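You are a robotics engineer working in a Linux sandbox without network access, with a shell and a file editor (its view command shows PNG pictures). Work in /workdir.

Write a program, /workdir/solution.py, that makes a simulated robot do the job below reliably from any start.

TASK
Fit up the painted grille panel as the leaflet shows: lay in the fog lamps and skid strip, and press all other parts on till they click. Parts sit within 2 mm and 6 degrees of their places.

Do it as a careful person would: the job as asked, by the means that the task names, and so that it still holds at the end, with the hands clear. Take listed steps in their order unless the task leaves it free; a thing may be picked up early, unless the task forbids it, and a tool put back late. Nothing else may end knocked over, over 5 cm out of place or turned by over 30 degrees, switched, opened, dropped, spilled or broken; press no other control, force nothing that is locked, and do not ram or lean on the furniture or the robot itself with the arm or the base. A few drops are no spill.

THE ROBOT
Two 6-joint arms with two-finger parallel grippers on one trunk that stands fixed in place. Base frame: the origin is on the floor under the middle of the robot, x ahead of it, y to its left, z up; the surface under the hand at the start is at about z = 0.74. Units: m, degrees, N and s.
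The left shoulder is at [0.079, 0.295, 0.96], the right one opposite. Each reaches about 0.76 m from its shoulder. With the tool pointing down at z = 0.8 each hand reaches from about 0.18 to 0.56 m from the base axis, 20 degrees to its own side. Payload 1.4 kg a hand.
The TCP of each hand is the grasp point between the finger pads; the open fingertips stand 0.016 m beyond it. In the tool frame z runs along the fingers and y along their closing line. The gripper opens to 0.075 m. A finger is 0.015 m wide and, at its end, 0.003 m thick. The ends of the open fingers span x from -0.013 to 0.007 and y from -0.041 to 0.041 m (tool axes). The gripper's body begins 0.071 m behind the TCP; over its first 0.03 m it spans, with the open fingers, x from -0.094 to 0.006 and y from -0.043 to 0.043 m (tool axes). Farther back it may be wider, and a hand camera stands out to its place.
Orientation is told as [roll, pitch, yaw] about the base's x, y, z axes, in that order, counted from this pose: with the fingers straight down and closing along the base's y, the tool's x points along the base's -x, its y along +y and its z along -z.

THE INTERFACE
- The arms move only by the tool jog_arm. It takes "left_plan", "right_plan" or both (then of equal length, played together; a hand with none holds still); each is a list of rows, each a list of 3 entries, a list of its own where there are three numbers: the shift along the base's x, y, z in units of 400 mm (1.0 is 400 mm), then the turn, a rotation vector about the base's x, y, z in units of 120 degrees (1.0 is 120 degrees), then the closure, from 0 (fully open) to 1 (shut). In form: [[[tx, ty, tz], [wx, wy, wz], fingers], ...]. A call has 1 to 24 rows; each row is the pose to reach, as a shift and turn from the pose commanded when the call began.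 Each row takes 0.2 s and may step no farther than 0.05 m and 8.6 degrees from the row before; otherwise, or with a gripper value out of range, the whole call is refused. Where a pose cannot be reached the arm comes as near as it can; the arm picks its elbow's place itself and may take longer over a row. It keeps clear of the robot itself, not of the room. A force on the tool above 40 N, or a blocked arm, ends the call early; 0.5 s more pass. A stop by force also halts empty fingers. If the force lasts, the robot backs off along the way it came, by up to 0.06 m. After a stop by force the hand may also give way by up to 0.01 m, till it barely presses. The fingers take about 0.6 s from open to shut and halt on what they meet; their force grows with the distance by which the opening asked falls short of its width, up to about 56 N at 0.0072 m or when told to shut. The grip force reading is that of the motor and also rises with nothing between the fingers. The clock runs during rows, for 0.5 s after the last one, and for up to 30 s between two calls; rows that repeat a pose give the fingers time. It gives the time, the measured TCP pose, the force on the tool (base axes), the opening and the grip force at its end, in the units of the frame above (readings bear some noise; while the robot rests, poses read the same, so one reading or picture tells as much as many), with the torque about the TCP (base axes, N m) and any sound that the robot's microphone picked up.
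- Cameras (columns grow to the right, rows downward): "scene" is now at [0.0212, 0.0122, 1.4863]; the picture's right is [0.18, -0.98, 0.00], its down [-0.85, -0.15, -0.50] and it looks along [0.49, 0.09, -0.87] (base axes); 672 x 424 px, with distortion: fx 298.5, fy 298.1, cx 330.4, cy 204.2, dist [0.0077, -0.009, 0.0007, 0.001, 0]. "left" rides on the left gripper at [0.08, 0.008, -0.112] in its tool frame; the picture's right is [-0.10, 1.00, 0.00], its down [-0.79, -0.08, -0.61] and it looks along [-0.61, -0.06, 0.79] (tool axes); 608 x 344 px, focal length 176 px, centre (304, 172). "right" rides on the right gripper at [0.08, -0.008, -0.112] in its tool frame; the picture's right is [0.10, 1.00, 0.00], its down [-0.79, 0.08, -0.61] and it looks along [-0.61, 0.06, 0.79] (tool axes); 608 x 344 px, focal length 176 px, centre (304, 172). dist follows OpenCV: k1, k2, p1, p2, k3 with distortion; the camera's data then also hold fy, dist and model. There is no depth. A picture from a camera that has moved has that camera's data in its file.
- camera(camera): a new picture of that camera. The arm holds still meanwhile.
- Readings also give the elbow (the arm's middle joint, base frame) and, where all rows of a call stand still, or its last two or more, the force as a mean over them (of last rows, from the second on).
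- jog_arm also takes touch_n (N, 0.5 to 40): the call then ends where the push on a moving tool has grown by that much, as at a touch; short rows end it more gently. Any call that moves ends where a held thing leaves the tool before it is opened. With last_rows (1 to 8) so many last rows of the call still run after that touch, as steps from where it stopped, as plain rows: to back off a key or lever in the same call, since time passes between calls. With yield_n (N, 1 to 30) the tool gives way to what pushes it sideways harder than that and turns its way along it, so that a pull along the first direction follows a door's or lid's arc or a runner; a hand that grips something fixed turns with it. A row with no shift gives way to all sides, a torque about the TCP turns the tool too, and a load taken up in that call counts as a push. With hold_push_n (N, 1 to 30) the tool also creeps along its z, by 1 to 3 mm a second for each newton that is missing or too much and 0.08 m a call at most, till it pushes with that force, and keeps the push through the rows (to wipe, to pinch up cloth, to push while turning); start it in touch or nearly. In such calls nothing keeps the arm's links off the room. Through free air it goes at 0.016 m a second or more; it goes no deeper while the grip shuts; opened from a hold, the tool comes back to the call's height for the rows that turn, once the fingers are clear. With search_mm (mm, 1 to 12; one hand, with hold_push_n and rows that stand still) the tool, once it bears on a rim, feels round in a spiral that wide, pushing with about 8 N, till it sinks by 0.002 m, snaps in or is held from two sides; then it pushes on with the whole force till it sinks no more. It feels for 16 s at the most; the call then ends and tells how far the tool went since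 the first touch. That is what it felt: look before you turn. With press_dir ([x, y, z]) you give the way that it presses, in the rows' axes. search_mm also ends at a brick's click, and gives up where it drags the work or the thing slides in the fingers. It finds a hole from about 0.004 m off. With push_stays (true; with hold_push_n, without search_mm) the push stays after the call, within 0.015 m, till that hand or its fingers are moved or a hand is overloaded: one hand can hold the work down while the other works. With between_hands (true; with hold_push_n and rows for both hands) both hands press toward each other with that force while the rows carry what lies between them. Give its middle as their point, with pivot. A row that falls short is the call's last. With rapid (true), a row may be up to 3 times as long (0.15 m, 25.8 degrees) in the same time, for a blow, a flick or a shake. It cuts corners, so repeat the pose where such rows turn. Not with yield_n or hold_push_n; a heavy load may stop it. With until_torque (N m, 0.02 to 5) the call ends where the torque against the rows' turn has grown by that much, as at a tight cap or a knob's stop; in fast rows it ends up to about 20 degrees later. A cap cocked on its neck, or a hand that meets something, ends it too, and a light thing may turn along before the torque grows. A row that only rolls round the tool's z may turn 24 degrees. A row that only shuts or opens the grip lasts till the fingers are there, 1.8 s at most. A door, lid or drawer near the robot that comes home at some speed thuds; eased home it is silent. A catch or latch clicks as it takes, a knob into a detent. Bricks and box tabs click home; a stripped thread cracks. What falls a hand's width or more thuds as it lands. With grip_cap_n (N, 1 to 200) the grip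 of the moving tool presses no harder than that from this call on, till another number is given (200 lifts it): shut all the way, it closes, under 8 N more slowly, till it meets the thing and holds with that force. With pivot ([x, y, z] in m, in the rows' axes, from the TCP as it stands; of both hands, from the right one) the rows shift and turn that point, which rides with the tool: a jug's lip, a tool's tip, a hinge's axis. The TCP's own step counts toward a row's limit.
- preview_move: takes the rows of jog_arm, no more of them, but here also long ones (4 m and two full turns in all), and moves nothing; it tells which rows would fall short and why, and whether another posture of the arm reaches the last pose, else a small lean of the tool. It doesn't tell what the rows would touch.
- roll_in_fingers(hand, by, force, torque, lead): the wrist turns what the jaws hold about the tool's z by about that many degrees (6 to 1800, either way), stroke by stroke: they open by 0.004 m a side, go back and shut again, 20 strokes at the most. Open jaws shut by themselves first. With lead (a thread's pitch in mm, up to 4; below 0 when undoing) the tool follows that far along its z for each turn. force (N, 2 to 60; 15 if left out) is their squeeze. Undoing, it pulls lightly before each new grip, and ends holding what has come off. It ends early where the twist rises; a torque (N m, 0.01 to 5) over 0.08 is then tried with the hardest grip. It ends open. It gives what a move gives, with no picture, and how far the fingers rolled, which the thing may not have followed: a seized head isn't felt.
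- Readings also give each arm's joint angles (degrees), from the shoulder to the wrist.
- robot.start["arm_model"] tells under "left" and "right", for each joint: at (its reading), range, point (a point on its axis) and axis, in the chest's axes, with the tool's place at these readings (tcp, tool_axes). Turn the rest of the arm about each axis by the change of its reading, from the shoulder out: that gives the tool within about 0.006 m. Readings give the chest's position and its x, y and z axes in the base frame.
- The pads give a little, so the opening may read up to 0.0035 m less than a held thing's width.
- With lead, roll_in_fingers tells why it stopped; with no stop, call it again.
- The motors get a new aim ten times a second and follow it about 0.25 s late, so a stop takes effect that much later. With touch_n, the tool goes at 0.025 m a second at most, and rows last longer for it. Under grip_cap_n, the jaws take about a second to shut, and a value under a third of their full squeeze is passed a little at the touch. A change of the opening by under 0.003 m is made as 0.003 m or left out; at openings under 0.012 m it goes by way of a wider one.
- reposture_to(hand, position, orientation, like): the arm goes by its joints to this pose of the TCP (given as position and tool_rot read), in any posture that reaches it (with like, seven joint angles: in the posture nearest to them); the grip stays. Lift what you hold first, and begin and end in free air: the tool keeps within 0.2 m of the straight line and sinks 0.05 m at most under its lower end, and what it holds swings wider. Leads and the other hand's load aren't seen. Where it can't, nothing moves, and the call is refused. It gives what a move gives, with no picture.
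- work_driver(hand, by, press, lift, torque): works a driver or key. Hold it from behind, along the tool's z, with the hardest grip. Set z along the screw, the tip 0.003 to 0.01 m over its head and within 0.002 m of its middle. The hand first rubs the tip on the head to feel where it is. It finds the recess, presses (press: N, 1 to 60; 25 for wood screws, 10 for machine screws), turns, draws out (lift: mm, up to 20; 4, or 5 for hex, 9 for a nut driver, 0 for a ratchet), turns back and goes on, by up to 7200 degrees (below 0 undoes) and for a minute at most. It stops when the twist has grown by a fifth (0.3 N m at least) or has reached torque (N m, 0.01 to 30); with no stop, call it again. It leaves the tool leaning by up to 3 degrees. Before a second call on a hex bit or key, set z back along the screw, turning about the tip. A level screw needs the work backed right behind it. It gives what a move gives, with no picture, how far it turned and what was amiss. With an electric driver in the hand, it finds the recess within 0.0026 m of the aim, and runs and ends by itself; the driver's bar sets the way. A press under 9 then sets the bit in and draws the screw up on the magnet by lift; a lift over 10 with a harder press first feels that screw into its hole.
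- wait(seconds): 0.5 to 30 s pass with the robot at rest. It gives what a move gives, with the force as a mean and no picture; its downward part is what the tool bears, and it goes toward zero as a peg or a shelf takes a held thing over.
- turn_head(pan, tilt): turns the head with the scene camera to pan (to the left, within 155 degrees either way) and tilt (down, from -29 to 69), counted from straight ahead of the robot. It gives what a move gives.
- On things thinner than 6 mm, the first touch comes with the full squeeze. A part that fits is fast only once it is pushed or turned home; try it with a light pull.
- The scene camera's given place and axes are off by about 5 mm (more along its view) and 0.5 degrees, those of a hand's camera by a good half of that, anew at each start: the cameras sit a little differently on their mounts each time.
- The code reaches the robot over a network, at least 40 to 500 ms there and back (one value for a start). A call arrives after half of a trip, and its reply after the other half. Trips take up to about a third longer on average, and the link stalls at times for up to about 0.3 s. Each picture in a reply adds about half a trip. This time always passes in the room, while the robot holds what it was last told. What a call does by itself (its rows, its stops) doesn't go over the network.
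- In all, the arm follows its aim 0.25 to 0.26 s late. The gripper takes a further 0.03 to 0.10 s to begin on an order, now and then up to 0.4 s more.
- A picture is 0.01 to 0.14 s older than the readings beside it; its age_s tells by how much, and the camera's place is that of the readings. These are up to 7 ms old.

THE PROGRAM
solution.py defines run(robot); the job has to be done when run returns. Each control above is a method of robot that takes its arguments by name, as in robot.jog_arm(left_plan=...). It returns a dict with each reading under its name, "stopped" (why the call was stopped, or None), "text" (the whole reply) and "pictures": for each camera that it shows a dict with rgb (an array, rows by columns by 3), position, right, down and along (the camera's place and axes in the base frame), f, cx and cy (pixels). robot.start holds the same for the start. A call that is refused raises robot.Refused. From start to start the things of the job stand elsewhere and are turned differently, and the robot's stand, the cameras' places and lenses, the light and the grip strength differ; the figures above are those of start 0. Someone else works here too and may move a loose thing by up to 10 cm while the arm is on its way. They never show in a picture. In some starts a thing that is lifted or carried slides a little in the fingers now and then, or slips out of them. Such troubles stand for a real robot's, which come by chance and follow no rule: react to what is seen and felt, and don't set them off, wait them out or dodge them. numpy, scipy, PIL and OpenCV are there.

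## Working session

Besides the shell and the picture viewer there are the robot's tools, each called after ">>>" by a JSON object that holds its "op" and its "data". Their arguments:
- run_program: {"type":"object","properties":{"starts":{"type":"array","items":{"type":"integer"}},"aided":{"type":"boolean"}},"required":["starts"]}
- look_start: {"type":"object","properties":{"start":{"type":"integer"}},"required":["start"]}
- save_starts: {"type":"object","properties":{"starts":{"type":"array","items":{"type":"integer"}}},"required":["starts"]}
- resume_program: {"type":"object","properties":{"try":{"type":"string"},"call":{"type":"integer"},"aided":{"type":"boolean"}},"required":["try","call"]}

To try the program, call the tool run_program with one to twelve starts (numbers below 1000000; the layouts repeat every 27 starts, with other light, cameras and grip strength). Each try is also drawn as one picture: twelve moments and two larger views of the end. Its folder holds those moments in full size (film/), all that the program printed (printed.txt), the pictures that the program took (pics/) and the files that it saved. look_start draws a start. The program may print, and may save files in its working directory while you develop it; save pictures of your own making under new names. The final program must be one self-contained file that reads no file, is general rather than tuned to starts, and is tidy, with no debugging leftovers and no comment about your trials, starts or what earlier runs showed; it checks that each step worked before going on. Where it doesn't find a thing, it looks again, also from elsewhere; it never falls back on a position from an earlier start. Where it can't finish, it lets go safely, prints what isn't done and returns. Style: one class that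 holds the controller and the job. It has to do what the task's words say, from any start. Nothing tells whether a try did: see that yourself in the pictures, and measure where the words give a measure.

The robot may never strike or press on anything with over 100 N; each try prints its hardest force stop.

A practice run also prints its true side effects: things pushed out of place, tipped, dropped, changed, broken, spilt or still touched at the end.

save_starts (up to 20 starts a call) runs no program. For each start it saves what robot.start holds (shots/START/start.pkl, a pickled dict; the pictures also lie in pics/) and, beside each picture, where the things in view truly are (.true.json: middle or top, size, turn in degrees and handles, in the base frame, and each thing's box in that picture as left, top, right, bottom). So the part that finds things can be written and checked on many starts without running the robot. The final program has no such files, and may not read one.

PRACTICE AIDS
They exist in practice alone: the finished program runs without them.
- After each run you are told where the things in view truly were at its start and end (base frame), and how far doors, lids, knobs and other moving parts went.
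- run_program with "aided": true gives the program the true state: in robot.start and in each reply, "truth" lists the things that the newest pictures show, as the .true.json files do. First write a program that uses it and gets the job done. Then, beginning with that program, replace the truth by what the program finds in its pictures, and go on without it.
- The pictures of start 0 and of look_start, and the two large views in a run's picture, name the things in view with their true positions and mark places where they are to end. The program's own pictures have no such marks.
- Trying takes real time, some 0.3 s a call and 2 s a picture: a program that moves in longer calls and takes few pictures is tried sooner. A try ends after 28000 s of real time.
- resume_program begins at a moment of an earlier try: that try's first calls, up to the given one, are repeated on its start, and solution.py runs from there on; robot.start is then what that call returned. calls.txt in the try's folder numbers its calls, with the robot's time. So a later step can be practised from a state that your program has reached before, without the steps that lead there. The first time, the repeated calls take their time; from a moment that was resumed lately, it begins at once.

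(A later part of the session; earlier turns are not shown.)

```bash
cd /workdir && cat src/f_job.py
```

```text
PARKED = {"left": shift(0.12, 0.56, 1.0) @ turn("z", 70 * DEG) @ FINGERS_DOWN,
          "right": shift(0.12, -0.56, 1.0) @ turn("z", -70 * DEG) @ FINGERS_DOWN}
HEAD_TURNS = [(0, 60), (-12, 55), (12, 64)]
EMPTY_GAP = 2 * MM
TIP_GIVE = 0.5 * MM
GRIP_SIGMA = [0.8, 0.3, 0.3, 0.5, 0.7, 0.7]
DIP_SPREAD = np.array([0.28, 1.0, 0]) * MM  # the jaws centre a part, so it is mostly off across their closing line


class GrilleFitter:
    """The controller and the job. A step that fails raises RuntimeError and is tried again from a fresh look."""

    def __init__(self, robot):
        self.robot = robot
        self.arms = [SimpleNamespace(name=name, belief=new_belief(STATE_SIGMA), joints=np.zeros(6), play=0.0, moves=0,
                                     opening=WIDEST, held=None, parked=False) for name in SHOULDER]
        self.ground, self.table = np.zeros(MAP_SIZE, np.float32), np.zeros(MAP_SIZE, bool)
        self.unseen, self.room = np.ones(MAP_SIZE), make_room([], self.ground, self.table, [])
        self.panel, self.head_error, self.attempt = None, None, ("head", shift())
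        self.sightings, self.loose, self.fitted, self.blocks, self.failures, self.clicks = [], [], [], [], [], 0
        self.note(robot.start)
        for arm in self.arms:
            arm.belief.mean[GIVE], arm.command = GIVE_MEAN, arm.reading
            arm.mount = inverse(arm.reading) @ read_picture(robot.start["pictures"][arm.name]).pose

    # Moving

    def call(self, control, **arguments):
        """Uses one of the robot's controls, and counts the parts that are heard to click home or come off."""
        try:
            reply = getattr(self.robot, control)(**arguments)
        except self.robot.Refused as refusal:
            raise RuntimeError(f"{control} was refused ({refusal})") from None
        self.clicks += len(re.findall(r"\bsnap\b", reply["text"])) - len(re.findall(r"\bpop\b", reply["text"]))
        return reply

    def note(self, reply):
        for arm in self.arms:
            reading = shift(*reply[arm.name + "_position"])
            reading[:3, :3] = Rotation.from_euler("xyz", reply[arm.name + "_tool_rot"], degrees=True).as_matrix()
            self.follow(arm, reading @ FINGERS_DOWN)
            arm.gap, arm.force = reply[arm.name + "_gripper_width"], np.array(reply[arm.name + "_wrist_force"])

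    def follow(self, arm, reading):
        joints = backward(inverse(SHOULDER[arm.name]) @ reading)
        step = joints - arm.joints
        arm.reading, arm.joints, arm.play = reading, joints, np.clip(arm.play - step[0] / GIVE_MEAN[0], -1, 1)
        keep = np.exp(-norm(step) / 0.6 - min(10 * norm(step), 0.03))
        stretched = 1 + max(50 - joints[2] / DEG, 0) / 8
        loosen(arm.belief, LOCAL, LOCAL_SIGMA * stretched * np.sqrt(1 - keep**2), keep)

    def tool(self, arm, states=None):
        return true_tool(arm, arm.belief.mean if states is None else states, arm.joints)

    def jog(self, arm, goals, speed):
        """Commands a list of poses; raises if the arm is stopped on the way."""
        poses = [arm.command]
        for goal in goals:
            step = to_vector(inverse(poses[-1]) @ goal)
            count = int(max(5 * norm(step[:3]) / speed, norm(step[3:]) / (8 * DEG))) + 1
            poses += list(poses[-1] @ to_pose(np.outer(np.arange(1, count + 1) / count, step)))
        for first in range(1, len(poses), 24):
            batch = np.array(poses[first:first + 24])
            rows = [[(step[:3] / 0.4).tolist(), (step[3:] / DEG / 120).tolist(), float(max(1 - arm.opening / WIDEST, 0))]
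                    for step in difference(batch, arm.command)]
            reply = self.call("jog_arm", **{arm.name + "_plan": rows})
            self.note(reply)
            arm.parked, arm.command = False, batch[-1]
            if reply["stopped"] or "out of reach" in reply["text"]:
                arm.command, arm.moves = arm.reading, 0
                raise RuntimeError(f"the {arm.name} arm was held up ({reply['stopped'] or 'out of reach'})")

    def steer(self, arm, waypoints, speed):
        """Goes through joint readings, leading each joint by its friction. Returns how far off the tool ends."""
        lead = np.clip(backward(inverse(SHOULDER[arm.name]) @ arm.command) - arm.joints, -FRICTION, FRICTION)
        waypoints, commands = np.clip(waypoints, JOINT_LOW, JOINT_HIGH), []
        for last, joints in zip([arm.joints, *waypoints], waypoints):
            sliding = FRICTION * np.sign(joints - last)
            lead = sliding + (lead - sliding) * np.exp(-np.abs(joints - last) / (0.15 * DEG))
            commands.append(SHOULDER[arm.name] @ forward(joints + lead))
        self.jog(arm, commands + commands[-1:] * 2, speed)
        return difference(arm.reading, SHOULDER[arm.name] @ forward(waypoints[-1]))

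    def go(self, arm, *tools, speed=0.06):
        """Takes the tool along straight lines through poses in the room. Returns how far off it ends."""
        route = [self.tool(arm)]
        for tool in tools:
            step = to_vector(inverse(route[-1]) @ tool)
            count = int(6 * norm(step[:3]) / speed) + 1
            route += list(route[-1] @ to_pose(np.outer(np.arange(1, count + 1) / count, step)))
        return self.steer(arm, joints_for(arm, np.array(route[1:])), 0.2)[:3]

    def settle(self, arm, tool, tolerance):
        """Goes to a pose more exactly than friction allows in one move."""
        lead = np.zeros(3)
        for _ in range(5):
            error = self.go(arm, shift(*lead) @ tool) + lead
            if norm(error) < tolerance:
                break
            lead -= 0.6 * np.clip(error, -4 * MM, 4 * MM)

    def set_jaws(self, arm, opening):
        arm.opening = opening
        self.jog(arm, [arm.command] * 5, 0.2)

    def rise(self, arm, height):
        self.go(arm, shift(z=height) @ self.tool(arm))

    def touch_down(self, arm, tool):
        """Lowers the tool a little past a pose, and farther if need be, until something bears it."""
        for beyond in (6 * MM, 11 * MM, 17 * MM, 24 * MM):
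            if self.go(arm, shift(z=-beyond) @ tool, speed=0.04)[2] > 3.2 * MM:
                return
        raise RuntimeError(f"the {arm.name} hand met nothing on its way down")

    def press(self, arm):
        """Bears straight down, harder each time, until there is a click. Then eases off the same way."""
        rest, clicks = arm.joints, self.clicks
        give = yielding(rest)
        most = 0.21 / norm((forward(rest - give) - forward(rest))[:3, 3])
        for force in np.unique(np.minimum([12, 19, 24, 28, 31, 34], most)):
            aim = arm.joints - force * give
            self.jog(arm, [SHOULDER[arm.name] @ forward(aim)] * 3, 0.08)
            if self.clicks > clicks or norm(arm.force) > 30:
                break
        self.jog(arm, SHOULDER[arm.name] @ forward(np.linspace(aim, rest, 5)), 0.12)

    def travel(self, arm, tool):
        for other in self.arms:
            if other is not arm:
                self.park(other)
        self.attempt = arm.name, tool
        self.cross(arm, joints_for(arm, tool))

    def park(self, arm):
        if not arm.parked:
            self.cross(arm, backward(inverse(SHOULDER[arm.name]) @ PARKED[arm.name]))
            arm.parked = True

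    def cross(self, arm, goal):
        """Up, across and down to a posture, drawing the arm in or out if something tall stands in the way."""
        count = int(np.abs((goal - arm.joints) * [1.5, 1, 1, 1, 1, 1]).max() / (6 * DEG)) + 2
        direct = true_tool(arm, arm.belief.mean, np.linspace(arm.joints, goal, count))
        points = np.vstack([finger_points(arm.gap), finger_points(arm.opening), HAND_POINTS])
        if arm.held:
            points = np.vstack([points, apply(self.in_hand(arm), arm.held.kind.shape.points[::5])])
        inward = unit((SHOULDER[arm.name] - direct)[:, :2, 3]) * np.minimum(3 * np.sin(np.linspace(0, np.pi, count)), 1)[:, None]
        routes = []
        for pull in (0, -0.04, 0.04, -0.08, 0.08, -0.14, 0.14, 0.2) if count > 3 else (0,):
            route = shift(*(pull * inward).T) @ direct
            level = (route[:, 2, 3] - clearance(self.room.coarse, apply(route, points))).max() + 0.02
            route[:, 2, 3] = np.maximum(route[:, 2, 3], min(level, 0.87))
            cramped = np.maximum(0.015 - platform_gap(apply(route, points)), 0).sum()
            blocked = (clearance(self.room.coarse, apply(route, points)) < 0).sum()
            routes.append((abs(pull) + 20 * cramped + blocked, route))
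        joints = joints_for(arm, min(routes, key=lambda entry: entry[0])[1])
        descent = joints[-1] + np.outer([0, 0, 0.1, 0.5, 1], goal - joints[-1])
        error = self.steer(arm, np.vstack([joints[:1], joints, descent]), 0.12 if arm.held else 0.22)
        # The robot doesn't tell which pose it was last commanded; moves through free air show it.
        arm.moves += 1
        arm.command = nudged(arm.command, arm.command[:3, 3], error / min(arm.moves, 6))

    # Seeing

    def take_picture(self, camera):
        return read_picture(self.call("camera", camera=camera)["pictures"][camera])

    def hand_bodies(self, arm):
        return [(FINGERS[side], shift(y=side * arm.gap / 2)) for side in FINGERS] + [(PALM, shift())]

    def fixed_bodies(self):
        return [(PANEL, self.panel)] + bodies_of(self.fitted)

    def camera(self, arm, states):
        return self.tool(arm, states) @ arm.mount @ to_pose(states[..., MOUNT])

    def in_view(self, arm, leaving_out):
        """The bodies that may hide something from a hand's camera, in its frame."""
        if arm.held:
            arm.held.pose = self.part_pose(arm)
        parts = without(self.fitted + self.loose + [arm.held], [None, *leaving_out])
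        return moved(inverse(self.camera(arm, arm.belief.mean)), moved(self.tool(arm), self.hand_bodies(arm)) + bodies_of(parts))

    def look(self, arm):
        """Takes a picture with a hand's camera and learns from the panel in it where the hand truly is."""
        picture = self.take_picture(arm.name)
        self.follow(arm, picture.pose @ inverse(arm.mount))
        marks = [part for part in self.fitted if WOOD not in part.kind.shape.colours]
        for doubt, least_share, least_length in ((0, 0.5, 30), (0.25, 0.75, 80)):
            belief = deepcopy(arm.belief)
            for block in (OFFSETS, BASE):
                loosen(belief, block, doubt * STATE_SIGMA[block], 1)
            fit = trace(picture, belief, lambda states: inverse(self.camera(arm, states)),
                        [(PANEL, self.panel)] + bodies_of(marks), self.in_view(arm, marks))
            picture.placed = (fit.share > least_share and fit.length > least_length
                              and fit.surprise < min(3 + fit.length / 60, 14 * fit.share - 4))
            if picture.placed:
                arm.belief = fit
                break
        picture.pose = self.camera(arm, arm.belief.mean)
        return picture

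    def attend(self, arm, pose, about, sigma):
        """Starts a new estimate of the pose of a part: in the room or, if it is held, in the tool's frame."""
        arm.focus = pose, about
        loosen(arm.belief, PART, np.multiply(sigma, [MM, MM, MM, DEG, DEG, DEG]))

    def in_hand(self, arm, states=None):
        return nudged(*arm.focus, (arm.belief.mean if states is None else states)[..., PART])

    def part_pose(self, arm, states=None):
        return self.tool(arm, states) @ self.in_hand(arm, states) if arm.held else self.in_hand(arm, states)

    def sight(self, arm, part):
        """Learns from a new picture where the attended part is against the hand."""
        picture = self.look(arm)
        others = self.in_view(arm, [part]) + [(PANEL, inverse(picture.pose) @ self.panel)]
        fit = trace(picture, arm.belief, lambda states: inverse(self.camera(arm, states)) @ self.part_pose(arm, states),
                    [(part.kind.shape, shift())], others)
        if fit.share > 0.4 and fit.surprise < 8 * fit.share:
            arm.belief = fit
        part.pose = self.part_pose(arm)

    def calibrate(self, arm):
        """Finds the hand's camera against its fingers, then the arm's errors from views of the panel."""
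        side = np.sign(SHOULDER[arm.name][1, 3])
        centre = apply(self.panel, [-0.1 * side, -0.03, 0])
        centre[0] = min(centre[0], 0.45)
        bearing = heading(centre - SHOULDER[arm.name][:3, 3])
        self.travel(arm, shift(0.4, 0.42 * side, 0.86) @ turn("y", 10 * DEG) @ FINGERS_DOWN)
        for opening in (WIDEST, 0.025):
            self.set_jaws(arm, opening)
            fit = trace(self.take_picture(arm.name), arm.belief,
                        lambda states: inverse(arm.mount @ to_pose(states[..., MOUNT])), self.hand_bodies(arm), [])
            if fit.share > 0.5:
                arm.belief = fit
        placed = 0
        for yaw, pitch, height in ((0, -10, 0.11), (70, -10, 0.08), (30, -32, 0.08), (-40, -5, 0.08), (0, 0, 0.13)):
            self.travel(arm, shift(*centre) @ shift(z=height) @ turn("z", bearing + side * yaw * DEG)
                        @ turn("y", pitch * DEG) @ FINGERS_DOWN)
            placed += self.look(arm).placed
            if placed == 4:
                break
        if placed < 2:
            raise RuntimeError(f"the {arm.name} hand's camera doesn't find the panel")

    def take_stock(self, leaving_out=None):
        """Decides which sighting is which part, and maps all that may be in the way."""
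        self.loose = identify(self.sightings, [kind for kind in LEAFLET for _ in self.open_seats(kind)])
        parts = self.loose + [matches[0] for matches in others_than(self.sightings, self.loose) if matches[0].worth > 0.3]
        bodies = self.fixed_bodies() + self.blocks + bodies_of(without(parts, [leaving_out]))
        self.room = make_room(bodies, self.ground, self.table, self.failures)

    def notice(self, picture, hiding=()):
        """Brings the sightings up to date with a picture."""
        view = lay_out(picture, [*self.fixed_bodies(), (PLATFORM, shift()), *hiding])
        view.bulky = set_aside_bulky(view)
        found = find_things(view, [(kind, kind.tilt) for kind in LEAFLET if self.open_seats(kind)])
        self.sightings = merge_sightings(self.sightings, found, view)
        self.unseen *= np.where(view.scanned, np.where(grown(view.present, 0.015), 0.4, 0.04), 1)
        self.take_stock()
        return view

    def survey(self):
        """Looks over the table from the head, with both arms out of the way."""
        for arm in self.arms:
            self.park(arm)
        pan, tilt = HEAD_TURNS[len(self.failures) % len(HEAD_TURNS)]
        self.call("turn_head", pan=pan, tilt=tilt)
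        picture = self.take_picture("scene")
        if self.panel is None:
            self.panel, self.head_error = find_panel(picture)
        picture.pose, self.unseen = picture.pose @ self.head_error, np.ones(MAP_SIZE)
        view = self.notice(picture)
        self.blocks = find_block(view) or self.blocks
        self.ground, self.table = np.float32((TABLE_Z + 0.25) * view.bulky), ~grown(~view.table, 0.02)
        self.take_stock()

    def view_spots(self, spots, weights, arms, doubted=()):
        """Takes a hand's camera over some spots. Doubted parts count only if they are seen anew."""
        self.sightings = others_than(self.sightings, doubted)
        self.take_stock()
        arm, tool = plan_view(arms, self.room, spots, weights)
        self.travel(arm, tool)
        return self.notice(self.look(arm), moved(self.tool(arm), self.hand_bodies(arm)))

    def missing(self, kind):
        """Whether a kind is still to be found. A slat's length is only sure once all slats are told apart."""
        return any(self.open_seats(other) and not of_kind(self.loose, other) for other in (SLATS if kind in SLATS else [kind]))

    def look_for(self, kind):
        """Looks with the hands' cameras wherever the table has been seen least, until a part of a kind turns up."""
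        spots = MAP_POINTS[::8, ::8]
        for _ in range(3 if of_kind(self.loose, kind) else 10):
            likely = (grown(self.table, 0.07) & (self.room.coarse < TABLE_Z + MM))[::8, ::8] & within_reach(spots) & (spots[..., 0] > 0.16)
            self.view_spots(spots[likely], self.unseen[::8, ::8][likely], self.arms)
            if not self.missing(kind):
                return

    # Handling

    def choose(self, parts):
        """Plans the next carry for whichever of some like parts and whichever of their seats go together best."""
        options = []
        for part in parts:
            self.take_stock(part)
            options += [(plan_carry(self.arms, self.room, part, seat, direct=True), seat) for seat in self.open_seats(part.kind)]
        plan, seat = min(options, key=lambda option: (option[0].cost, option[0].reach))
        self.take_stock(plan.part)
        return plan_carry(self.arms, self.room, plan.part, seat)

    def single_out(self, kind):
        """Finds a part of a kind, makes sure of it from close by, and returns the plan for it."""
        surveyed = False
        for _ in range(7):
            if self.missing(kind) and not surveyed:
                self.survey()
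                surveyed = True
            if self.missing(kind):
                self.look_for(kind)
            if not of_kind(self.loose, kind):
                break
            plan = self.choose(of_kind(self.loose, kind))
            extent = np.array([max(kind.length, kind.width), kind.width, 0]) / 2 + 0.02
            spots = apply(shift(*middle(plan.part)[:2], TABLE_Z + 0.01) @ turn("z", heading(plan.part.pose[:, 0])),
                          [extent * (x, y, 0) for x in (-1, -0.5, 0, 0.5, 1) for y in (-1, 0, 1)])
            view = self.view_spots(spots, np.ones(len(spots)), [plan.arm] if plan.cost < 200 else self.arms, [plan.part])
            seen = [part for part in of_kind(self.loose, kind)
                    if part.eye is view.eye and (part.whole or norm(middle(part) - middle(plan.part)) < 8 * MM)]
            if seen:
                plan = self.choose([min(seen, key=lambda part: norm(middle(part) - middle(plan.part)))])
                if np.isinf(plan.cost):
                    raise RuntimeError(f"the {kind.name} is out of reach")
                return plan
        raise RuntimeError(f"no {kind.name} is in sight")

    def hover(self, plan, height):
        """The pose over a part from which the fingers come down round it."""
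        grasp = plan.part.pose @ plan.approach
        return shift(z=height - clearance(self.room.coarse, apply(grasp, fingertips(plan.width + 6 * MM)))) @ grasp

    def feel_table(self, arm, floor):
        """Touches the table with the fingertips to learn their height. Returns whether they got down to it."""
        self.touch_down(arm, floor)
        tips = fingertips(arm.gap)
        tip = tips[apply(self.tool(arm), tips)[:, 2].argmin()]
        fit = adjust(arm.belief, lambda states: apply(self.tool(arm, states), tip)[:, 2:] + TIP_GIVE - TABLE_Z, 0.4 * MM)
        roomy = clearance(self.room.fine, apply(floor, finger_points(arm.gap + 8 * MM) * [1.3, 1, 1])) > 0
        reached = fit.surprise < 3.5 or roomy and lowest(self.tool(arm), tips) < TABLE_Z + 7 * MM
        if reached:
            arm.belief = fit
        return reached

    def straddle(self, plan):
        """Lowers the open fingers round a part and, where the hand has room for it, feels the table with them."""
        arm, part, drift = plan.arm, plan.part, np.zeros(2)
        for _ in range(3):
            self.sight(arm, part)
            grasp = part.pose @ plan.approach
            floor = shift(*-drift, TABLE_Z - lowest(grasp, fingertips(arm.gap))) @ grasp
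            self.settle(arm, shift(*-drift) @ self.hover(plan, 0.004), (arm.gap - plan.width) / 5)
            if clearance(self.room.coarse, apply(floor, HAND_POINTS)) < 4 * MM:
                self.settle(arm, grasp, 1.3 * MM)
            elif self.feel_table(arm, floor):
                self.sight(arm, part)
            error = difference(self.tool(arm), part.pose @ plan.approach)
            if error[2] < 2.5 * MM:
                return
            drift += 0.5 * error[:2]
            self.go(arm, self.hover(plan, 0.01))
        raise RuntimeError(f"the fingers don't get round the {part.kind.name}")

    def pick(self, plan):
        arm, part, kind = plan.arm, plan.part, plan.part.kind
        low = shift(z=-0.01) @ part.pose @ plan.approach
        spares = [spare for spare in (9 * MM, 12 * MM, 16 * MM)
                  if clearance(self.room.fine, apply(low, finger_points(plan.width + spare + 4 * MM))) > 0]
        self.set_jaws(arm, plan.width + max(spares, default=6 * MM))
        self.take_stock()
        self.travel(arm, self.hover(plan, 0.011))
        yaw_doubt = 8 if part.tilt else 0.3 / kind.length if kind.length else 0
        self.attend(arm, part.pose, middle(part), [3.5, 3.5, 0, 0, 0, yaw_doubt])
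        self.straddle(plan)
        self.settle(arm, part.pose @ plan.approach, 1.3 * MM)
        self.set_jaws(arm, 0)
        if arm.gap < EMPTY_GAP or abs(arm.gap + MM - plan.width) > (1.8 * MM if plan.seat is not None else 0.025):
            raise RuntimeError(f"the fingers missed the {kind.name}")
        slip = to_vector(shift(*-PAD) @ inverse(self.tool(arm)) @ part.pose @ plan.approach @ shift(*PAD))
        arm.held, self.sightings = part, others_than(self.sightings, [part])
        self.take_stock()
        self.attend(arm, nudged(inverse(plan.grip), PAD, slip * [1, 0, 1, 0, 1, 0]), PAD, GRIP_SIGMA)
        if plan.seat is not None:
            self.sight(arm, part)
        arm.taken_from = self.part_pose(arm)
        self.rise(arm, 0.015)

    def check_grip(self, arm):
        """Makes sure that the part is still held, and looks where the hand is."""
        if arm.gap < EMPTY_GAP:
            raise RuntimeError(f"the {arm.held.kind.name} slipped out of the fingers")
        self.look(arm)

    def holding_at(self, arm, pose, height=0.0):
        return shift(z=height) @ pose @ inverse(self.in_hand(arm))

    def let_go(self, arm):
        arm.held = None
        self.set_jaws(arm, arm.gap + 0.009)
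        self.rise(arm, 0.035)

    def put_down(self, arm, pose):
        part = arm.held
        self.travel(arm, self.holding_at(arm, pose, 0.02))
        self.check_grip(arm)
        self.touch_down(arm, self.holding_at(arm, pose))
        self.rise(arm, 0.5 * MM)
        part.pose = shift(*difference(self.part_pose(arm), pose)[:2]) @ pose
        self.let_go(arm)
        self.sightings.append([part])
        self.take_stock()

    def dip(self, arm, pose):
        """Lowers the held part toward a pose until it bears lightly on whatever is there. Returns how far off it is."""
        kind = arm.held.kind
        heights = kind.stub + np.array([4, 3, -18 if kind in SLATS else -13]) * MM
        lift = max(heights[0] - difference(self.part_pose(arm), pose)[2], 0)
        self.go(arm, shift(z=lift) @ self.tool(arm), *[self.holding_at(arm, pose, height) for height in heights], speed=0.035)
        self.check_grip(arm)
        return difference(self.part_pose(arm), pose)

    def slide_in(self, arm, pose):
        """Slides the held strip to and fro, low end first. Returns whether the ends of its recess stop it."""
        places = [to_vector(inverse(pose) @ self.part_pose(arm))]
        for along in np.copysign(1, places[0][4]) * np.array([0.02, -0.024, 0.02]):
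            self.go(arm, *[self.holding_at(arm, pose @ shift(x), -6 * MM) for x in (0, along)])
            self.check_grip(arm)
            places.append(to_vector(inverse(pose) @ self.part_pose(arm)))
            if len(places) > 2 and abs(places[-1][0] - places[-2][0]) < 3.5 * MM:
                return True
        return False

    def insert(self, plan):
        """Dips the held part at its seat, and at points round it, until it sinks in."""
        arm, kind, clicks = plan.arm, plan.part.kind, self.clicks
        self.travel(arm, self.holding_at(arm, plan.end, kind.stub + 0.016))
        self.check_grip(arm)
        self.go(arm, self.holding_at(arm, plan.end, kind.stub + 0.005))
        self.check_grip(arm)
        drift = 0.3 * difference(self.part_pose(arm), plan.end) * [1, 1, 0, 0, 0, 1]
        closing = turn("z", heading(self.tool(arm)[:, 1]))
        for dip in range(14):
            aim = shift(*apply(closing, DIP_SPREAD * dip**0.5 * turn("z", 2.4 * dip)[:3, 1])) @ plan.end
            error = self.dip(arm, nudged(aim, aim[:3, 3], -drift))
            drift += 0.35 * error * [1, 1, 0, 0, 0, 1]
            if kind is SKID_STRIP:
                sunk = error[2] < kind.stub - 0.3 * MM and self.slide_in(arm, plan.end)
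            else:
                sunk = self.clicks > clicks or error[2] < kind.stub * (0.33 + 0.03 * dip if kind in SLATS else 0.5)
            if sunk:
                height = difference(self.part_pose(arm), aim)[2]
                self.go(arm, self.holding_at(arm, self.part_pose(arm), -height - 2 * MM), speed=0.035)
                return
        raise RuntimeError(f"the {kind.name} doesn't go in")

    def click_due(self):
        return self.clicks < sum(len(part.kind.clips) > 0 for part in self.fitted)

    def push_home(self, part):
        """Presses a part that lies in its seat with the fingertips."""
        opening = 0.047 if part.kind is LAMP_RING else 0.0
        self.take_stock()
        arm, tool = plan_press(self.arms, self.room, part, opening)
        self.set_jaws(arm, opening)
        self.travel(arm, shift(z=0.014) @ tool)
        self.look(arm)
        self.settle(arm, shift(z=0.009) @ tool, 2 * MM)
        self.touch_down(arm, tool)
        self.press(arm)
        self.rise(arm, 0.02)
        if self.click_due():
            self.report(f"the {part.kind.name} didn't click")

    def take_back(self, plan):
        """Grips the last part again in its seat, just as it was held when it went in."""
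        arm = plan.arm
        self.set_jaws(arm, plan.width + 0.011)
        self.travel(arm, shift(z=0.025) @ plan.left_at)
        self.look(arm)
        for height in (0.015, 0):
            self.settle(arm, shift(z=height) @ plan.left_at, 1.3 * MM)
        self.set_jaws(arm, 0)
        arm.held = self.fitted.pop()
        self.attend(arm, inverse(plan.grip), PAD, GRIP_SIGMA)
        self.take_stock()

    # The job

    def open_seats(self, kind):
        taken = [part.pose for part in of_kind(self.fitted, kind)]
        return [seat for seat in self.panel @ kind.seats if not any(np.allclose(seat, pose) for pose in taken)]

    def lay_in(self, kind):
        """Takes one part of a kind to a seat, putting it down for a better grip on the way if need be."""
        for _ in range(4):
            plan = self.single_out(kind)
            self.pick(plan)
            if plan.seat is not None:
                self.insert(plan)
                plan.part.pose, plan.left_at, plan.arm.held = plan.seat, self.tool(plan.arm), None
                self.fitted.append(plan.part)
                return plan
            self.put_down(plan.arm, plan.end)
        raise RuntimeError(f"the {kind.name} can't be gripped as its seat needs")

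    def free_hands(self):
        for arm in self.arms:
            if arm.held and arm.gap > EMPTY_GAP:
                self.rise(arm, 0.03)
                self.put_down(arm, arm.taken_from)
            elif not arm.parked:
                self.let_go(arm)
        self.take_stock()

    def report(self, trouble):
        """Tells of a mishap, and keeps the pose that led to it so that the next plan avoids it."""
        print(f"Trouble: {trouble}.")
        self.failures.append(self.attempt)

    def persist(self, step, *arguments):
        """Does a step, trying again in another way after each mishap."""
        for attempt in range(6):
            try:
                if attempt:
                    self.free_hands()
                return step(*arguments)
            except RuntimeError as trouble:
                self.report(trouble)
        raise RuntimeError("too many mishaps")

    def fit(self, kind):
        """Lays a part in and presses it home. One that won't click is taken out and laid in anew."""
        for _ in range(3):
            plan = self.persist(self.lay_in, kind)
            self.persist(self.free_hands)
            for _ in range(2):
                if self.click_due():
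                    self.persist(self.push_home, plan.part)
            if not self.click_due():
                return
            self.persist(self.take_back, plan)
            self.persist(self.free_hands)
        raise RuntimeError(f"the {kind.name} doesn't click")

    def run(self):
        try:
            self.persist(self.survey)
            for arm in self.arms:
                self.persist(self.calibrate, arm)
            for kind in LEAFLET:
                for _ in kind.seats:
                    self.fit(kind)
        except RuntimeError:
            self.persist(self.free_hands)
            names = [kind.name for kind in LEAFLET for _ in kind.seats]
            print("Not done:", ", ".join(names[len(self.fitted) - self.click_due():]))
        for arm in self.arms:
            self.persist(self.park, arm)
```

```bash
cd /workdir && cat src/e_finding.py
```

```text
# Finding things. A picture is laid out on the map, and shapes are matched against what differs from the table.

SMALLEST_PATCH = 80 * MM**2 / MAP_CELL**2
UNSEEN_EVIDENCE = np.float32(-0.05)


def grown(mask, radius):
    return cv2.distanceTransform(np.uint8(~mask), cv2.DIST_L2, 3) * MAP_CELL <= radius


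def patches_of(mask):
    """The cells of each connected patch that is large enough to matter."""
    _, labels, sizes, _ = cv2.connectedComponentsWithStats(np.uint8(mask))
    return [np.argwhere(labels == label) for label in range(1, len(sizes)) if sizes[label, 4] > SMALLEST_PATCH]


def mask_of(cells):
    mask = np.zeros(MAP_SIZE, bool)
    mask[tuple(cells.T)] = True
    return mask


def hull_of(patches):
    hull = np.zeros(MAP_SIZE, np.uint8)
    if patches:
        cv2.fillConvexPoly(hull, cv2.convexHull(np.int32(np.vstack(patches)[:, ::-1])), 1)
    return hull > 0


def lay_out(picture, bodies):
    """How much each cell of the map speaks for each colour (1) or for bare table (-1), where the table is in sight."""
    points = apply(inverse(picture.pose), MAP_POINTS)
    pixels = project(picture, points)
    flat = (np.indices(picture.rgb.shape[1::-1]).T[::2, ::2] - picture.middle) / picture.focal
    rays = unit(np.dstack([flat, np.ones(flat.shape[:2])]))
    hidden = np.isfinite(cast(moved(inverse(picture.pose), bodies), rays.reshape(-1, 3))[0]).reshape(rays.shape[:2])
    steep = norm(points) < 1.8 * (picture.pose[2, 3] - TABLE_Z)
    seen = steep & in_frame(picture, pixels) & ~grown(sample(np.float32(hidden), pixels / 2) > 0.3, 3 * MM)
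    view = sample(picture.rgb, pixels)
    light = view.mean(-1)
    warmth = (view[..., 0] - view[..., 2]) / (view[..., 0] + view[..., 2] + 20)
    wood = ~grown(~seen | (warmth < 0.2) | (light < 60), 7 * MM)
    stretches = patches_of(wood)
    table = hull_of([cells for cells in stretches if len(cells) > 0.06 * max(map(len, stretches))])
    scanned, seen = seen, seen & table
    if wood.any():
        light, warmth = light / np.median(light[wood]), warmth / np.median(warmth[wood])
    present = np.clip(np.maximum((0.55 - warmth) / 0.2, (0.62 - 0.25 * warmth - light) / 0.12), -1, 1)
    blue, dark, pale = np.clip([-4 * warmth - 0.4, (0.7 - light) / 0.3, (light - 0.7) / 0.3], 0, 1)
    fits = [np.full(MAP_SIZE, 0.3), 1.5 * dark - 0.5 - 0.5 * blue, 1.3 * np.maximum(blue, 0.7 * pale) - 0.3,
            1 - 0.8 * dark - blue, 2 * pale - 1 - blue, 0.9 - blue]
    evidence = np.float32([np.where(present > 0, present * fit, present) for fit in fits])
    evidence[BLACK] = np.maximum(evidence[BLACK], np.clip((0.56 - light) / 0.2, -1, 0.4) - blue)
    evidence[CHROME] = np.maximum(evidence[CHROME], cv2.dilate(evidence[CHROME], np.ones((3, 3))) - 0.6)
    return SimpleNamespace(evidence=np.where(seen, evidence, UNSEEN_EVIDENCE), seen=seen, scanned=scanned, table=table,
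                           present=~grown(~grown(seen & (present > 0), 2 * MM), 2 * MM), light=light, eye=picture.pose[:3, 3])


def score_of(match):
    return match.score


def match_shape(view, evidence, cells, kind, tilt, yaw):
    """The best place among some cells for a part that lies in this way, with how well it explains them."""
    pose = lying(kind, *MAP_POINTS[tuple((cells.min(0) + cells.max(0)) // 2)][:2], yaw, tilt)
    solids = [apply(pose, solid) - view.eye for solid in kind.shape.solids]
    shadows = [(view.eye[:2] + s[:, :2] * (TABLE_Z - view.eye[2]) / s[:, 2:] - MAP_CORNER) / MAP_CELL for s in solids]
    corner = np.floor(np.vstack(shadows).min(0)).astype(int)
    template = np.full(np.int32(np.vstack(shadows).max(0) - corner + 2), 255, np.uint8)
    for index in np.argsort([-norm(solid.mean(0)) for solid in solids]):
        corners = shadows[index] - corner - 0.5 * unit(shadows[index] - shadows[index].mean(0))
        cv2.fillConvexPoly(template, cv2.convexHull(np.int32(16 * corners[:, ::-1])), int(kind.shape.colours[index]), shift=4)
    play = np.minimum(np.ptp(cells, axis=0) // 2, 80) + 8
    window = np.ix_(*(np.arange(corner[k] - play[k], corner[k] + play[k] + template.shape[k]) % MAP_SIZE[k] for k in (0, 1)))
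    scores = sum(cv2.matchTemplate(evidence[colour][window], np.float32(template == colour), cv2.TM_CCORR)
                 for colour in set(kind.shape.colours))
    offset = np.unravel_index(scores.argmax(), scores.shape) - play
    covered = (np.argwhere(template < 255) + corner + offset) % MAP_SIZE
    seen = view.seen[tuple(covered.T)]
    return SimpleNamespace(kind=kind, tilt=tilt, yaw=yaw, pose=shift(*offset * MAP_CELL) @ pose, covered=covered,
                           score=scores.max(), quality=scores.max() / ((seen & (template[template < 255] != WOOD)).sum() + 10))


def match_patch(view, cells, rests):
    """For each kind of part, its best match with a patch of cells or some of it; the best of these comes first."""
    evidence = np.where(view.seen & ~grown(mask_of(cells), 4 * MM), np.float32(-1), view.evidence)
    evidence[WOOD] = np.maximum(evidence[WOOD], 0)
    angles = np.arange(0, 180, 0.5) * DEG
    across = np.column_stack([-np.sin(angles), np.cos(angles)]) @ cells.T
    direction = angles[np.argmax([np.square(np.convolve(np.bincount(np.int32(4 * (row - row.min()))), np.ones(12))).sum()
                                  for row in across])]
    matches = []
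    for kind, tilt in rests:
        if kind.width * max(kind.width, kind.length) < 6 * len(cells) * MAP_CELL**2:
            yaws = np.arange(0, 360, 20) if tilt else np.arange(0, 180, 15) if 0 < kind.length < 0.1 else [0]
            rough = max((match_shape(view, evidence, cells, kind, tilt, direction + yaw * DEG) for yaw in yaws), key=score_of)
            yaws = rough.yaw + np.arange(-4, 5) * 0.8 * MM / kind.shape.radius
            matches.append(max((match_shape(view, evidence, cells, kind, tilt, yaw) for yaw in yaws), key=score_of))
    return sorted(matches, key=score_of, reverse=True)


def set_aside_bulky(view):
    """The cells that bulky things take up. They count as unseen from here on; what only borders on them doesn't."""
    bulky = np.zeros(MAP_SIZE, bool)
    for cells in patches_of(view.present):
        area, sides = len(cells) * MAP_CELL**2, np.multiply(cv2.minAreaRect(np.int32(cells))[1], MAP_CELL)
        if area > 0.03 or area > max(0.006, 0.6 * sides.prod()) and sides.min() > 0.045:
            core = ~grown(~mask_of(cells), 0.03)
            body = mask_of(cells) & grown(core, 0.043 if core.any() else np.inf)
            # A smaller patch may be just the label of a carton that has the colour of the table.
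            bulky |= cv2.dilate(np.uint8(body), np.ones((15, 75) if area < 0.02 else (1, 1))) > 0
            view.seen &= ~body
    view.present &= ~bulky
    view.evidence[:, ~view.seen] = UNSEEN_EVIDENCE
    return bulky


def find_things(view, rests):
    """The sightings on the table, each a list of what it may be."""
    sightings, solid = [], ~grown(view.evidence[WOOD] <= 0, 2.5 * MM)
    bridged = view.present | grown(view.present, 0.025) & ~view.seen
    patches = [cells[view.present[tuple(cells.T)]] for cells in patches_of(bridged)]
    while patches:
        cells = patches.pop()
        if solid[tuple(cells.T)].any() and within_reach(MAP_POINTS[tuple(cells.T)]).any():
            best, *_ = matches = match_patch(view, cells, rests)
            taken = grown(hull_of([best.covered]), 4 * MM)
            rest = mask_of(cells) & ~taken
            if best.quality > 0.3 and len(cells) - rest.sum() > 0.8 * SMALLEST_PATCH:
                round_it = grown(taken, 3 * MM) & ~taken
                whole = view.seen[taken | grown(mask_of(cells), 4 * MM) & grown(taken, 0.025)].mean() > 0.985
                merit = best.quality - view.evidence[:, round_it][1:].max(0).mean()
                for match in matches:
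                    match.whole, match.eye, match.worth = whole, view.eye, merit - 0.35 + 3 * (match.score / best.score - 1)
                sightings.append(matches)
                patches += patches_of(rest)
    return sightings


def identify(sightings, kinds):
    """The parts that the sightings most likely are, given that each entry of kinds is there once."""
    worths = [[max([0] + [match.worth for match in matches if match.kind is kind]) for kind in kinds] for matches in sightings]
    pairs = zip(*linear_sum_assignment(np.reshape(worths, (len(sightings), len(kinds))), maximize=True))
    return [match for row, column in pairs for match in sightings[row]
            if match.kind is kinds[column] and match.worth == worths[row][column]]


def without(things, unwanted):
    return [thing for thing in things if not any(thing is other for other in unwanted)]


def others_than(sightings, parts):
    return [matches for matches in sightings if len(without(matches, parts)) == len(matches)]


def of_kind(parts, kind):
    return [part for part in parts if part.kind is kind]


def bodies_of(parts):
    return [(part.kind.shape, part.pose) for part in parts]


def middle(part):
    return apply(part.pose, part.kind.shape.centre)


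def overlap(part, other):
    """Whether two sightings are of the same thing."""
    first, second = (apply(p.pose, p.kind.shape.centre + np.outer(np.linspace(-0.3, 0.3, 15), [p.kind.length, 0, 0]))
                     for p in (part, other))
    return norm(first[:, None, :2] - second[:, :2]).min() < 0.008 + 0.3 * (part.kind.width + other.kind.width)


def merge_sightings(known, found, view):
    """What is known after a new view. Of two sightings of a thing, the fuller or else the closer one counts."""
    def rank(match):
        return match.whole, match.eye[2] < 1.3 if match.whole else match.score

    found = [new for new in found if not any(overlap(new[0], old[0]) and rank(old[0]) > rank(new[0]) for old in known)]
    return found + [old for old in known if not any(overlap(new[0], old[0]) for new in found)
                    and not view.seen[map_cells(apply(old[0].pose, 1.3 * old[0].kind.shape.points))].all()]


def find_block(view):
    """The wooden block, which shows only by its four holes, as a list of bodies."""
    grain = cv2.blur(np.abs(view.light - cv2.blur(view.light, (21, 21))), (21, 21))
    spots = cv2.morphologyEx(view.light, cv2.MORPH_BLACKHAT, np.ones((9, 9))) - 4 * grain
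    spots = cv2.dilate(spots * view.seen, np.ones((3, 3)))
    matches = []
    for yaw in np.arange(0, 90, 3) * DEG:
        holes = np.zeros((49, 49), np.uint8)
        holes[tuple(np.int32(24.5 + 32 * MM / MAP_CELL * turn("z", yaw + np.arange(45, 360, 90) * DEG)[:, :2, 0].T))] = 1
        _, score, _, (column, row) = cv2.minMaxLoc(cv2.erode(spots, holes))
        matches.append((score, yaw, row, column))
    score, yaw, row, column = max(matches)
    top = MAP_POINTS[row, column] + (view.eye - MAP_POINTS[row, column]) * BLOCK.height / (view.eye[2] - TABLE_Z)
    return [(BLOCK.shape, lying(BLOCK, *top[:2], yaw, 0.0))] if score > 0.02 else []
```

```bash
cd /workdir && cat src/d_plan.py
```

```text
# Planning. The room is a map of heights; a plan is one carry, with one hand and one grip.

MAP_CELL, MAP_CORNER, MAP_SIZE = 1.5 * MM, np.array([0.0, -0.9]), (700, 1200)
MAP_POINTS = np.dstack([*(np.indices(MAP_SIZE).T * MAP_CELL + MAP_CORNER).T, np.full(MAP_SIZE, TABLE_Z)])
PLATFORM = make_shape([], [(prism(oblong(344, 896), 800, 875), BLACK)])
PLATFORM_LOW, PLATFORM_HIGH = np.array([-1, -0.44, 0.8]), np.array([0.166, 0.44, 0.875])
FINGER_LENGTH = FINGER_SECTIONS[0][0] * MM
PAD = np.array([0.5, 0, 13]) * MM
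PADS_DOWN = FINGERS_DOWN @ shift(*-PAD)
WIDEST = 0.075
STOPOVER_COST = 25


def finger_points(gap):
    """Points on the outside of both fingers, in the tool's frame."""
    sections = np.array(FINGER_SECTIONS)[::-1]
    levels = [16.9, 12, 5, -3, -11, -20, -32, -46, -66]
    back, front, inner, outer = (np.interp(levels, sections[:, 0], column) for column in sections.T[1:])
    around = [(front, inner), (front, outer), ((front + back) / 2, 0.8 * outer), (back, inner + 2.5)]
    half = min(gap, WIDEST) / 2 / MM
    return np.vstack([np.column_stack([x, side * (y + half), levels]) for side in (1, -1) for x, y in around]) * MM


def fingertips(gap):
    return finger_points(gap)[::9]


def hand_points():
    """Points on the gripper's body, the wrist and the hand camera, in the tool's frame."""
    body = prism([(x, y) for x in np.linspace(-94, 6, 5) for y in np.linspace(-43, 43, 5)], -101, -71)
    wrist = prism(circle(70, -44)[::3], -135, -175)
    camera = prism([(x, y) for x in (-13, 0, 13) for y in (-16, 0, 16)], -22, 0)
    return np.vstack([body, wrist, apply(shift(80, 0, -112) @ turn("y", -38 * DEG), camera)]) * MM


HAND_POINTS = hand_points()


def platform_gap(points):
    return np.maximum(points - PLATFORM_HIGH, PLATFORM_LOW - points).max(-1).min(-1)


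def map_cells(points):
    cells = np.clip((points[..., :2] - MAP_CORNER) / MAP_CELL + 0.5, 0, np.subtract(MAP_SIZE, 1)).astype(np.int32)
    return cells[..., 0], cells[..., 1]


def make_room(bodies, ground, table, failures):
    """The heights of some bodies (fine), the same with the table and a margin (coarse), and the poses that failed."""
    heights = ground.copy()
    solids = [apply(pose, solid) for shape, pose in bodies for solid in shape.solids]
    for solid in sorted(solids, key=lambda corners: corners[:, 2].max()):
        cv2.fillConvexPoly(heights, cv2.convexHull(np.column_stack(map_cells(solid)[::-1])), solid[:, 2].max())
    return SimpleNamespace(fine=heights, coarse=np.maximum(cv2.dilate(heights, np.ones((17, 17), np.uint8)), TABLE_Z),
                           table=table, failures=failures, random=np.random.default_rng(len(failures)))


def clearance(heights, points):
    return (points[..., 2] - heights[map_cells(points)]).min(-1)


def lowest(pose, points):
    return apply(pose, points)[..., 2].min(-1)


def heading(vectors):
    return np.arctan2(vectors[..., 1], vectors[..., 0])


def within_reach(points):
    return np.min([norm(points[..., :2] - shoulder[:2, 3]) for shoulder in SHOULDER.values()], 0) < 0.75


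def lying(kind, x, y, yaw, tilt):
    """Pose of a part on the table, with its middle over x and y."""
    rest = turn("x", tilt) @ shift(z=-kind.height / 2)
    return shift(x, y, TABLE_Z - lowest(rest, kind.shape.corners)) @ turn("z", yaw) @ rest


def pose_costs(arm, room, tools, widths):
    """How awkward it is to bring the tool down into each of these poses; infinite where it cannot be done."""
    costs, widths = np.full(len(tools), np.inf), np.broadcast_to(widths, len(tools))
    chosen = np.flatnonzero(tools[:, 2, 2] < -0.45)
    for rise in (0.04, -0.012, 0):
        joints = joints_for(arm, shift(z=rise) @ tools[chosen])
        slack = np.minimum(joints - JOINT_LOW, JOINT_HIGH - joints) / DEG
        chosen, joints, slack = (values[slack.min(1) > 3] for values in (chosen, joints, slack))
    tools, read = tools[chosen], SHOULDER[arm.name] @ forward(joints)
    lean = np.arccos(np.minimum(-tools[:, 2, 2], 1)) / DEG
    cost = (lean / 15) ** 2 + np.maximum(lean - 38, 0) + 120 * np.abs(tools[:, 2, 1])
    cost += (np.maximum(60 - joints[:, 2] / DEG, 0) / 7) ** 2 + 0.5 * np.maximum(10 - slack.min(1), 0)
    headroom = clearance(room.coarse, apply(tools, HAND_POINTS)) / MM
    cost += np.where(headroom < 4, np.inf, np.maximum(15 - headroom, 0))
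    for width in np.unique(widths[chosen]):
        same = widths[chosen] == width
        points = np.vstack([finger_points(width + 12 * MM), HAND_POINTS])
        gap = np.minimum(platform_gap(apply(tools[same], points)) + 3 * MM, platform_gap(apply(read[same], points))) / MM
        cost[same] += np.where(gap < 2, np.inf, 1.5 * np.maximum(30 - gap, 0))
        for spare, penalty in ((2, 60), (7, 30), (13, 10), (22, 3)):
            points = apply(tools[same], finger_points(width + spare * MM))
            cost[same] += penalty * (clearance(room.fine, points) < 0.5 * MM)
        cost[same] += np.where(lowest(tools[same], fingertips(width)) < TABLE_Z + 0.5 * MM, np.inf, 0)
    for name, failed in room.failures:
        alike = np.exp(-(norm((tools - failed)[:, :3, 0]) / 0.4) ** 2) * (norm((tools - failed)[:, :2, 3]) < 0.025)
        cost += 30 * (name == arm.name) * alike
    costs[chosen] = cost
    return costs


def best_pose(arms, costs, tools):
    """The hand and the pose of least cost, from a row of costs for each arm."""
    hand, index = np.unravel_index(np.argmin(costs), np.shape(costs))
    if np.isinf(costs[hand][index]):
        raise RuntimeError("neither hand can get there")
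    return arms[hand], tools[index]


def plan_view(arms, room, spots, weights):
    """The hand and its pose whose camera shows the most of some spots on the table, from near and steeply above."""
    count, uniform = 1500, room.random.uniform
    tools = turn("z", uniform(-3, 3, count)) @ turn("y", uniform(-0.6, 0.3, count)) @ turn("x", uniform(-0.8, 0.8, count) ** 3)
    tools = tools @ FINGERS_DOWN
    rays = unit(np.column_stack([uniform(-0.7, 0.7, count), uniform(-0.8, -0.3, count), np.ones(count)]))
    ahead = (tools @ arms[0].mount @ shift(*rays.T * uniform(0.15, 0.3, count)))[:, :3, 3]
    tools = shift(*(room.random.choice(spots, count, p=weights / weights.sum()) - ahead).T) @ tools
    tools = tools[clearance(np.maximum(room.coarse, PANEL_Z), apply(tools, finger_points(WIDEST))) > 0.02]
    costs = np.array([pose_costs(arm, room, tools, arm.gap) + 30 * arm.parked for arm in arms])
    for hand, index in np.argwhere(np.isfinite(costs)):
        camera = tools[index] @ arms[hand].mount
        across, down, depth = apply(inverse(camera), spots).T
        lines = camera[:3, 3] - spots
        between = spots[:, None] + lines[:, None] * np.linspace(0.15, 0.9, 12)[:, None] ** 2
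        shown = (np.abs(across) < 1.4 * depth) & (down > -0.9 * depth) & (down < -0.2 * depth)
        shown &= (clearance(room.fine, between) > 0) & (platform_gap(between) > 0.01)
        worth = np.clip(3 * unit(lines)[:, 2] - 1.7, 0, 1) * np.sqrt(0.17 / np.maximum(depth, 0.17))
        costs[hand, index] -= 300 * np.average(shown * worth, weights=weights)
    return best_pose(arms, costs, tools)


def plan_press(arms, room, part, opening):
    """The hand and its pose whose fingertips bear best on a part in its seat."""
    kind = part.kind
    hands = (turn("z", np.arange(0, 360, 15) * DEG)[:, None] @ turn("y", np.arange(-36, 13, 4) * DEG)).reshape(-1, 4, 4)
    hands = hands @ FINGERS_DOWN
    hands = hands @ shift(np.clip(hands[:, 2, 0] / 0.1, -1, 1) * 5 * MM, 0, -FINGER_LENGTH)
    tools = (part.pose @ shift(kind.clips, 0, kind.height)[:, None] @ hands).reshape(-1, 4, 4)
    costs = []
    for arm in arms:
        softness = np.square(yielding(joints_for(arm, tools))) @ STIFFNESS / MM
        costs.append(pose_costs(arm, room, shift(z=5 * MM) @ tools, opening) + 3 * arm.parked
                     + 8 * np.maximum(softness - 5, 0) + 60 * np.repeat(np.abs(kind.clips), len(hands)))
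    return best_pose(arms, costs, tools)


def flat_grips(kind, tilt):
    """Tool poses in the part's frame, with the width between the jaws and a cost for each."""
    grips = []
    for across, width, cost in ((shift(), kind.width, 0), (turn("z", 90 * DEG), kind.length, 25 * (kind.length > 0.06)),
                                (turn("x", 90 * DEG), kind.height, 15), (turn("x", -90 * DEG), kind.height, 15)):
        for from_end in (0.025, 0.055, 0.085) if kind in SLATS else (kind.length / 2,):
            along = min(from_end - kind.length / 2, 0)
            for pitch in np.arange(-180, 180, 4) * DEG if 0 < width < WIDEST else ():
                hand = across @ turn("y", pitch) @ PADS_DOWN
                level = kind.sunk + 2.5 * MM - lowest(hand, fingertips(0))
                if across[2, 2] < 0.5:
                    level = kind.height / 2
                elif tilt or abs(pitch) > 45 * DEG:
                    level = kind.sunk + min(5 * MM, 0.35 * (kind.height - kind.sunk))
                if tilt or hand[2, 2] < -0.45 and across[2, 2] > 0.5:
                    grips.append((shift(along, 0, level) @ hand, width, cost + (along / 0.03) ** 2))
    return [np.array(column) for column in zip(*grips)]


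def skew_grips(arms, room, part):
    """Grips that take a part by its edges. They only serve to fetch it from where no flat grip reaches."""
    kind, uniform, count = part.kind, room.random.uniform, 50000
    bearings = room.random.choice([heading((part.pose - shoulder)[:, 3]) for shoulder in SHOULDER.values()], count)
    hands = (turn("z", bearings + uniform(-1.2, 1.2, count) ** 3) @ turn("y", uniform(-1.05, 0.5, count))
             @ turn("z", uniform(-2.1, 2.1, count)) @ PADS_DOWN)
    facing, slant = heading(hands[..., 1]) - 90 * DEG, np.arcsin(np.abs(hands[:, 2, 1]))
    twist = ((facing - heading(part.pose[:, 0]) + 45 * DEG) % (90 * DEG) - 45 * DEG) * bool(kind.length or part.tilt)
    sides = turn("z", facing - twist)
    if kind.length > 0.1:
        hands, twist = turn("z", -twist) @ hands, 0
    x, y, z = apply(inverse(sides) @ part.pose, kind.shape.corners[ConvexHull(kind.shape.corners).vertices]).T
    walls = [y < y.min(0) + 1.6 * MM, y > y.max(0) - 1.6 * MM]
    foot, top = np.where(walls, z, 1).min(1).max(0), np.where(walls, z, 0).max(1).min(0)
    breadth = np.minimum(np.ptp(y, axis=0), 7 * MM if kind is LAMP_RING else 1)
    widths = (breadth / np.cos(slant) + np.ptp(x, axis=0) * np.abs(twist) / 2).round(3)
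    # The upper pad has to get below the top edge while the lower fingertip stays above the table.
    highest = top - breadth / 2 * np.tan(slant)
    level = np.maximum(np.minimum(highest - 2 * MM, (foot + top) / 2),
                       TABLE_Z + 0.5 * MM - lowest(hands, fingertips(0)) + (widths / 2 + 3 * MM) * np.sin(slant))
    level += np.maximum(highest + MM - level, 0) * uniform(0, 1, count) ** 2
    along = uniform(-0.3, 0.3, count) * kind.length * (kind.length > 0.1)
    tools = sides @ shift(np.average(x, 0, walls[0]) + along, y.min(0) + breadth / 2, level) @ inverse(sides) @ hands
    extra = 40 + (twist * max(kind.length, 0.03) / (5 * MM)) ** 2 + (along / 0.03) ** 2
    extra += np.where(widths > WIDEST - 8 * MM, np.inf, 4 * np.maximum((level - highest) / MM + 2.5, 0) ** 2)
    chosen = np.flatnonzero(extra < 400)
    costs = extra[chosen] + np.min([pose_costs(arm, room, tools[chosen], widths[chosen]) for arm in arms], 0)
    return [column[chosen[np.argsort(costs)[:10]]] for column in (inverse(part.pose) @ tools, widths, extra)]


def grip_costs(arms, room, grips, widths, poses, slant):
    """For each row of like poses of a part, each arm and each grip: the least cost, and the pose that has it.

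    slant: how far the closing line of each grip may be from level, as a sine.
    """
    tools = poses[:, :, None] @ grips
    usable = np.abs(tools[..., 2, 1]) < slant
    costs = np.full((len(arms), *usable.shape), np.inf)
    costs[:, usable] = [pose_costs(arm, room, tools[usable], np.broadcast_to(widths, usable.shape)[usable]) for arm in arms]
    costs = costs.swapaxes(0, 1)
    return costs.min(2), poses[np.arange(len(poses))[:, None, None], costs.argmin(2)]


def free_places(room, kind, tilt):
    """Some poses in which a part can be put down in between."""
    random = room.random
    poses = lying(kind, random.uniform(0.23, 0.62, 4000), random.normal(0, 0.28, 4000), random.uniform(0, 7, 4000), tilt)
    cells = map_cells(apply(poses, 1.3 * kind.shape.points[::7]))
    return poses[((room.coarse[cells] < TABLE_Z + MM) & room.table[cells]).all(1)][:80]


def plan_carry(arms, room, part, seat, direct=False):
    """The first carry of the easiest way to bring a part to a seat, by way of the table if that helps."""
    kind = part.kind
    leans = shift(z=-lowest(kind.leans, kind.shape.corners)) @ kind.leans
    lift = shift(z=(5 if part.tilt else 3) * MM)
    grips, widths, extra = flat_grips(kind, part.tilt)
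    seating, seated = grip_costs(arms, room, grips, widths, lift @ seat @ (kind.turns[:, None] @ leans).reshape(1, -1, 4, 4), 1)
    costs, poses = grip_costs(arms, room, grips, widths, part.pose @ kind.turns[None], 0.05)
    totals, ends = costs + extra + seating, inverse(lift) @ seated
    if not direct and totals.min() > min(STOPOVER_COST + (seating + extra).min() + costs.min(), 80):
        flat = len(grips)
        if (costs + extra).min() > 50:
            grips, widths, extra = map(np.concatenate, zip((grips, widths, extra), skew_grips(arms, room, part)))
        places = np.vstack([[part.pose], free_places(room, kind, part.tilt)])
        costs, poses = grip_costs(arms, room, grips, widths, places[:, None] @ kind.turns, 0.05 + (np.arange(len(grips)) >= flat))
        detour = STOPOVER_COST + 15 * (norm((places - seat)[:, :2, 3]) + norm((places - part.pose)[:, :2, 3]))
        # What it costs to end a carry at the seat (row 0) or at a place, with all that is still to do from there.
        onward, ends = np.full(costs.shape, np.inf), poses.copy()
        onward[:1, :, :flat], ends[:1, :, :flat] = seating, inverse(lift) @ seated
        for _ in range(2):
            onward[1:] = (costs + (detour + (costs + extra + onward.min(0)).min((1, 2)))[:, None, None])[1:]
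        totals = costs[0] + extra + onward
    goal, hand, grip = np.unravel_index(totals.argmin(), totals.shape)
    return SimpleNamespace(cost=totals.min(), reach=costs[0].min(), arm=arms[hand], part=part, grip=grips[grip],
                           width=widths[grip], approach=inverse(part.pose) @ poses[0, hand, grip] @ grips[grip],
                           end=ends[goal, hand, grip], seat=None if goal else seat)
```

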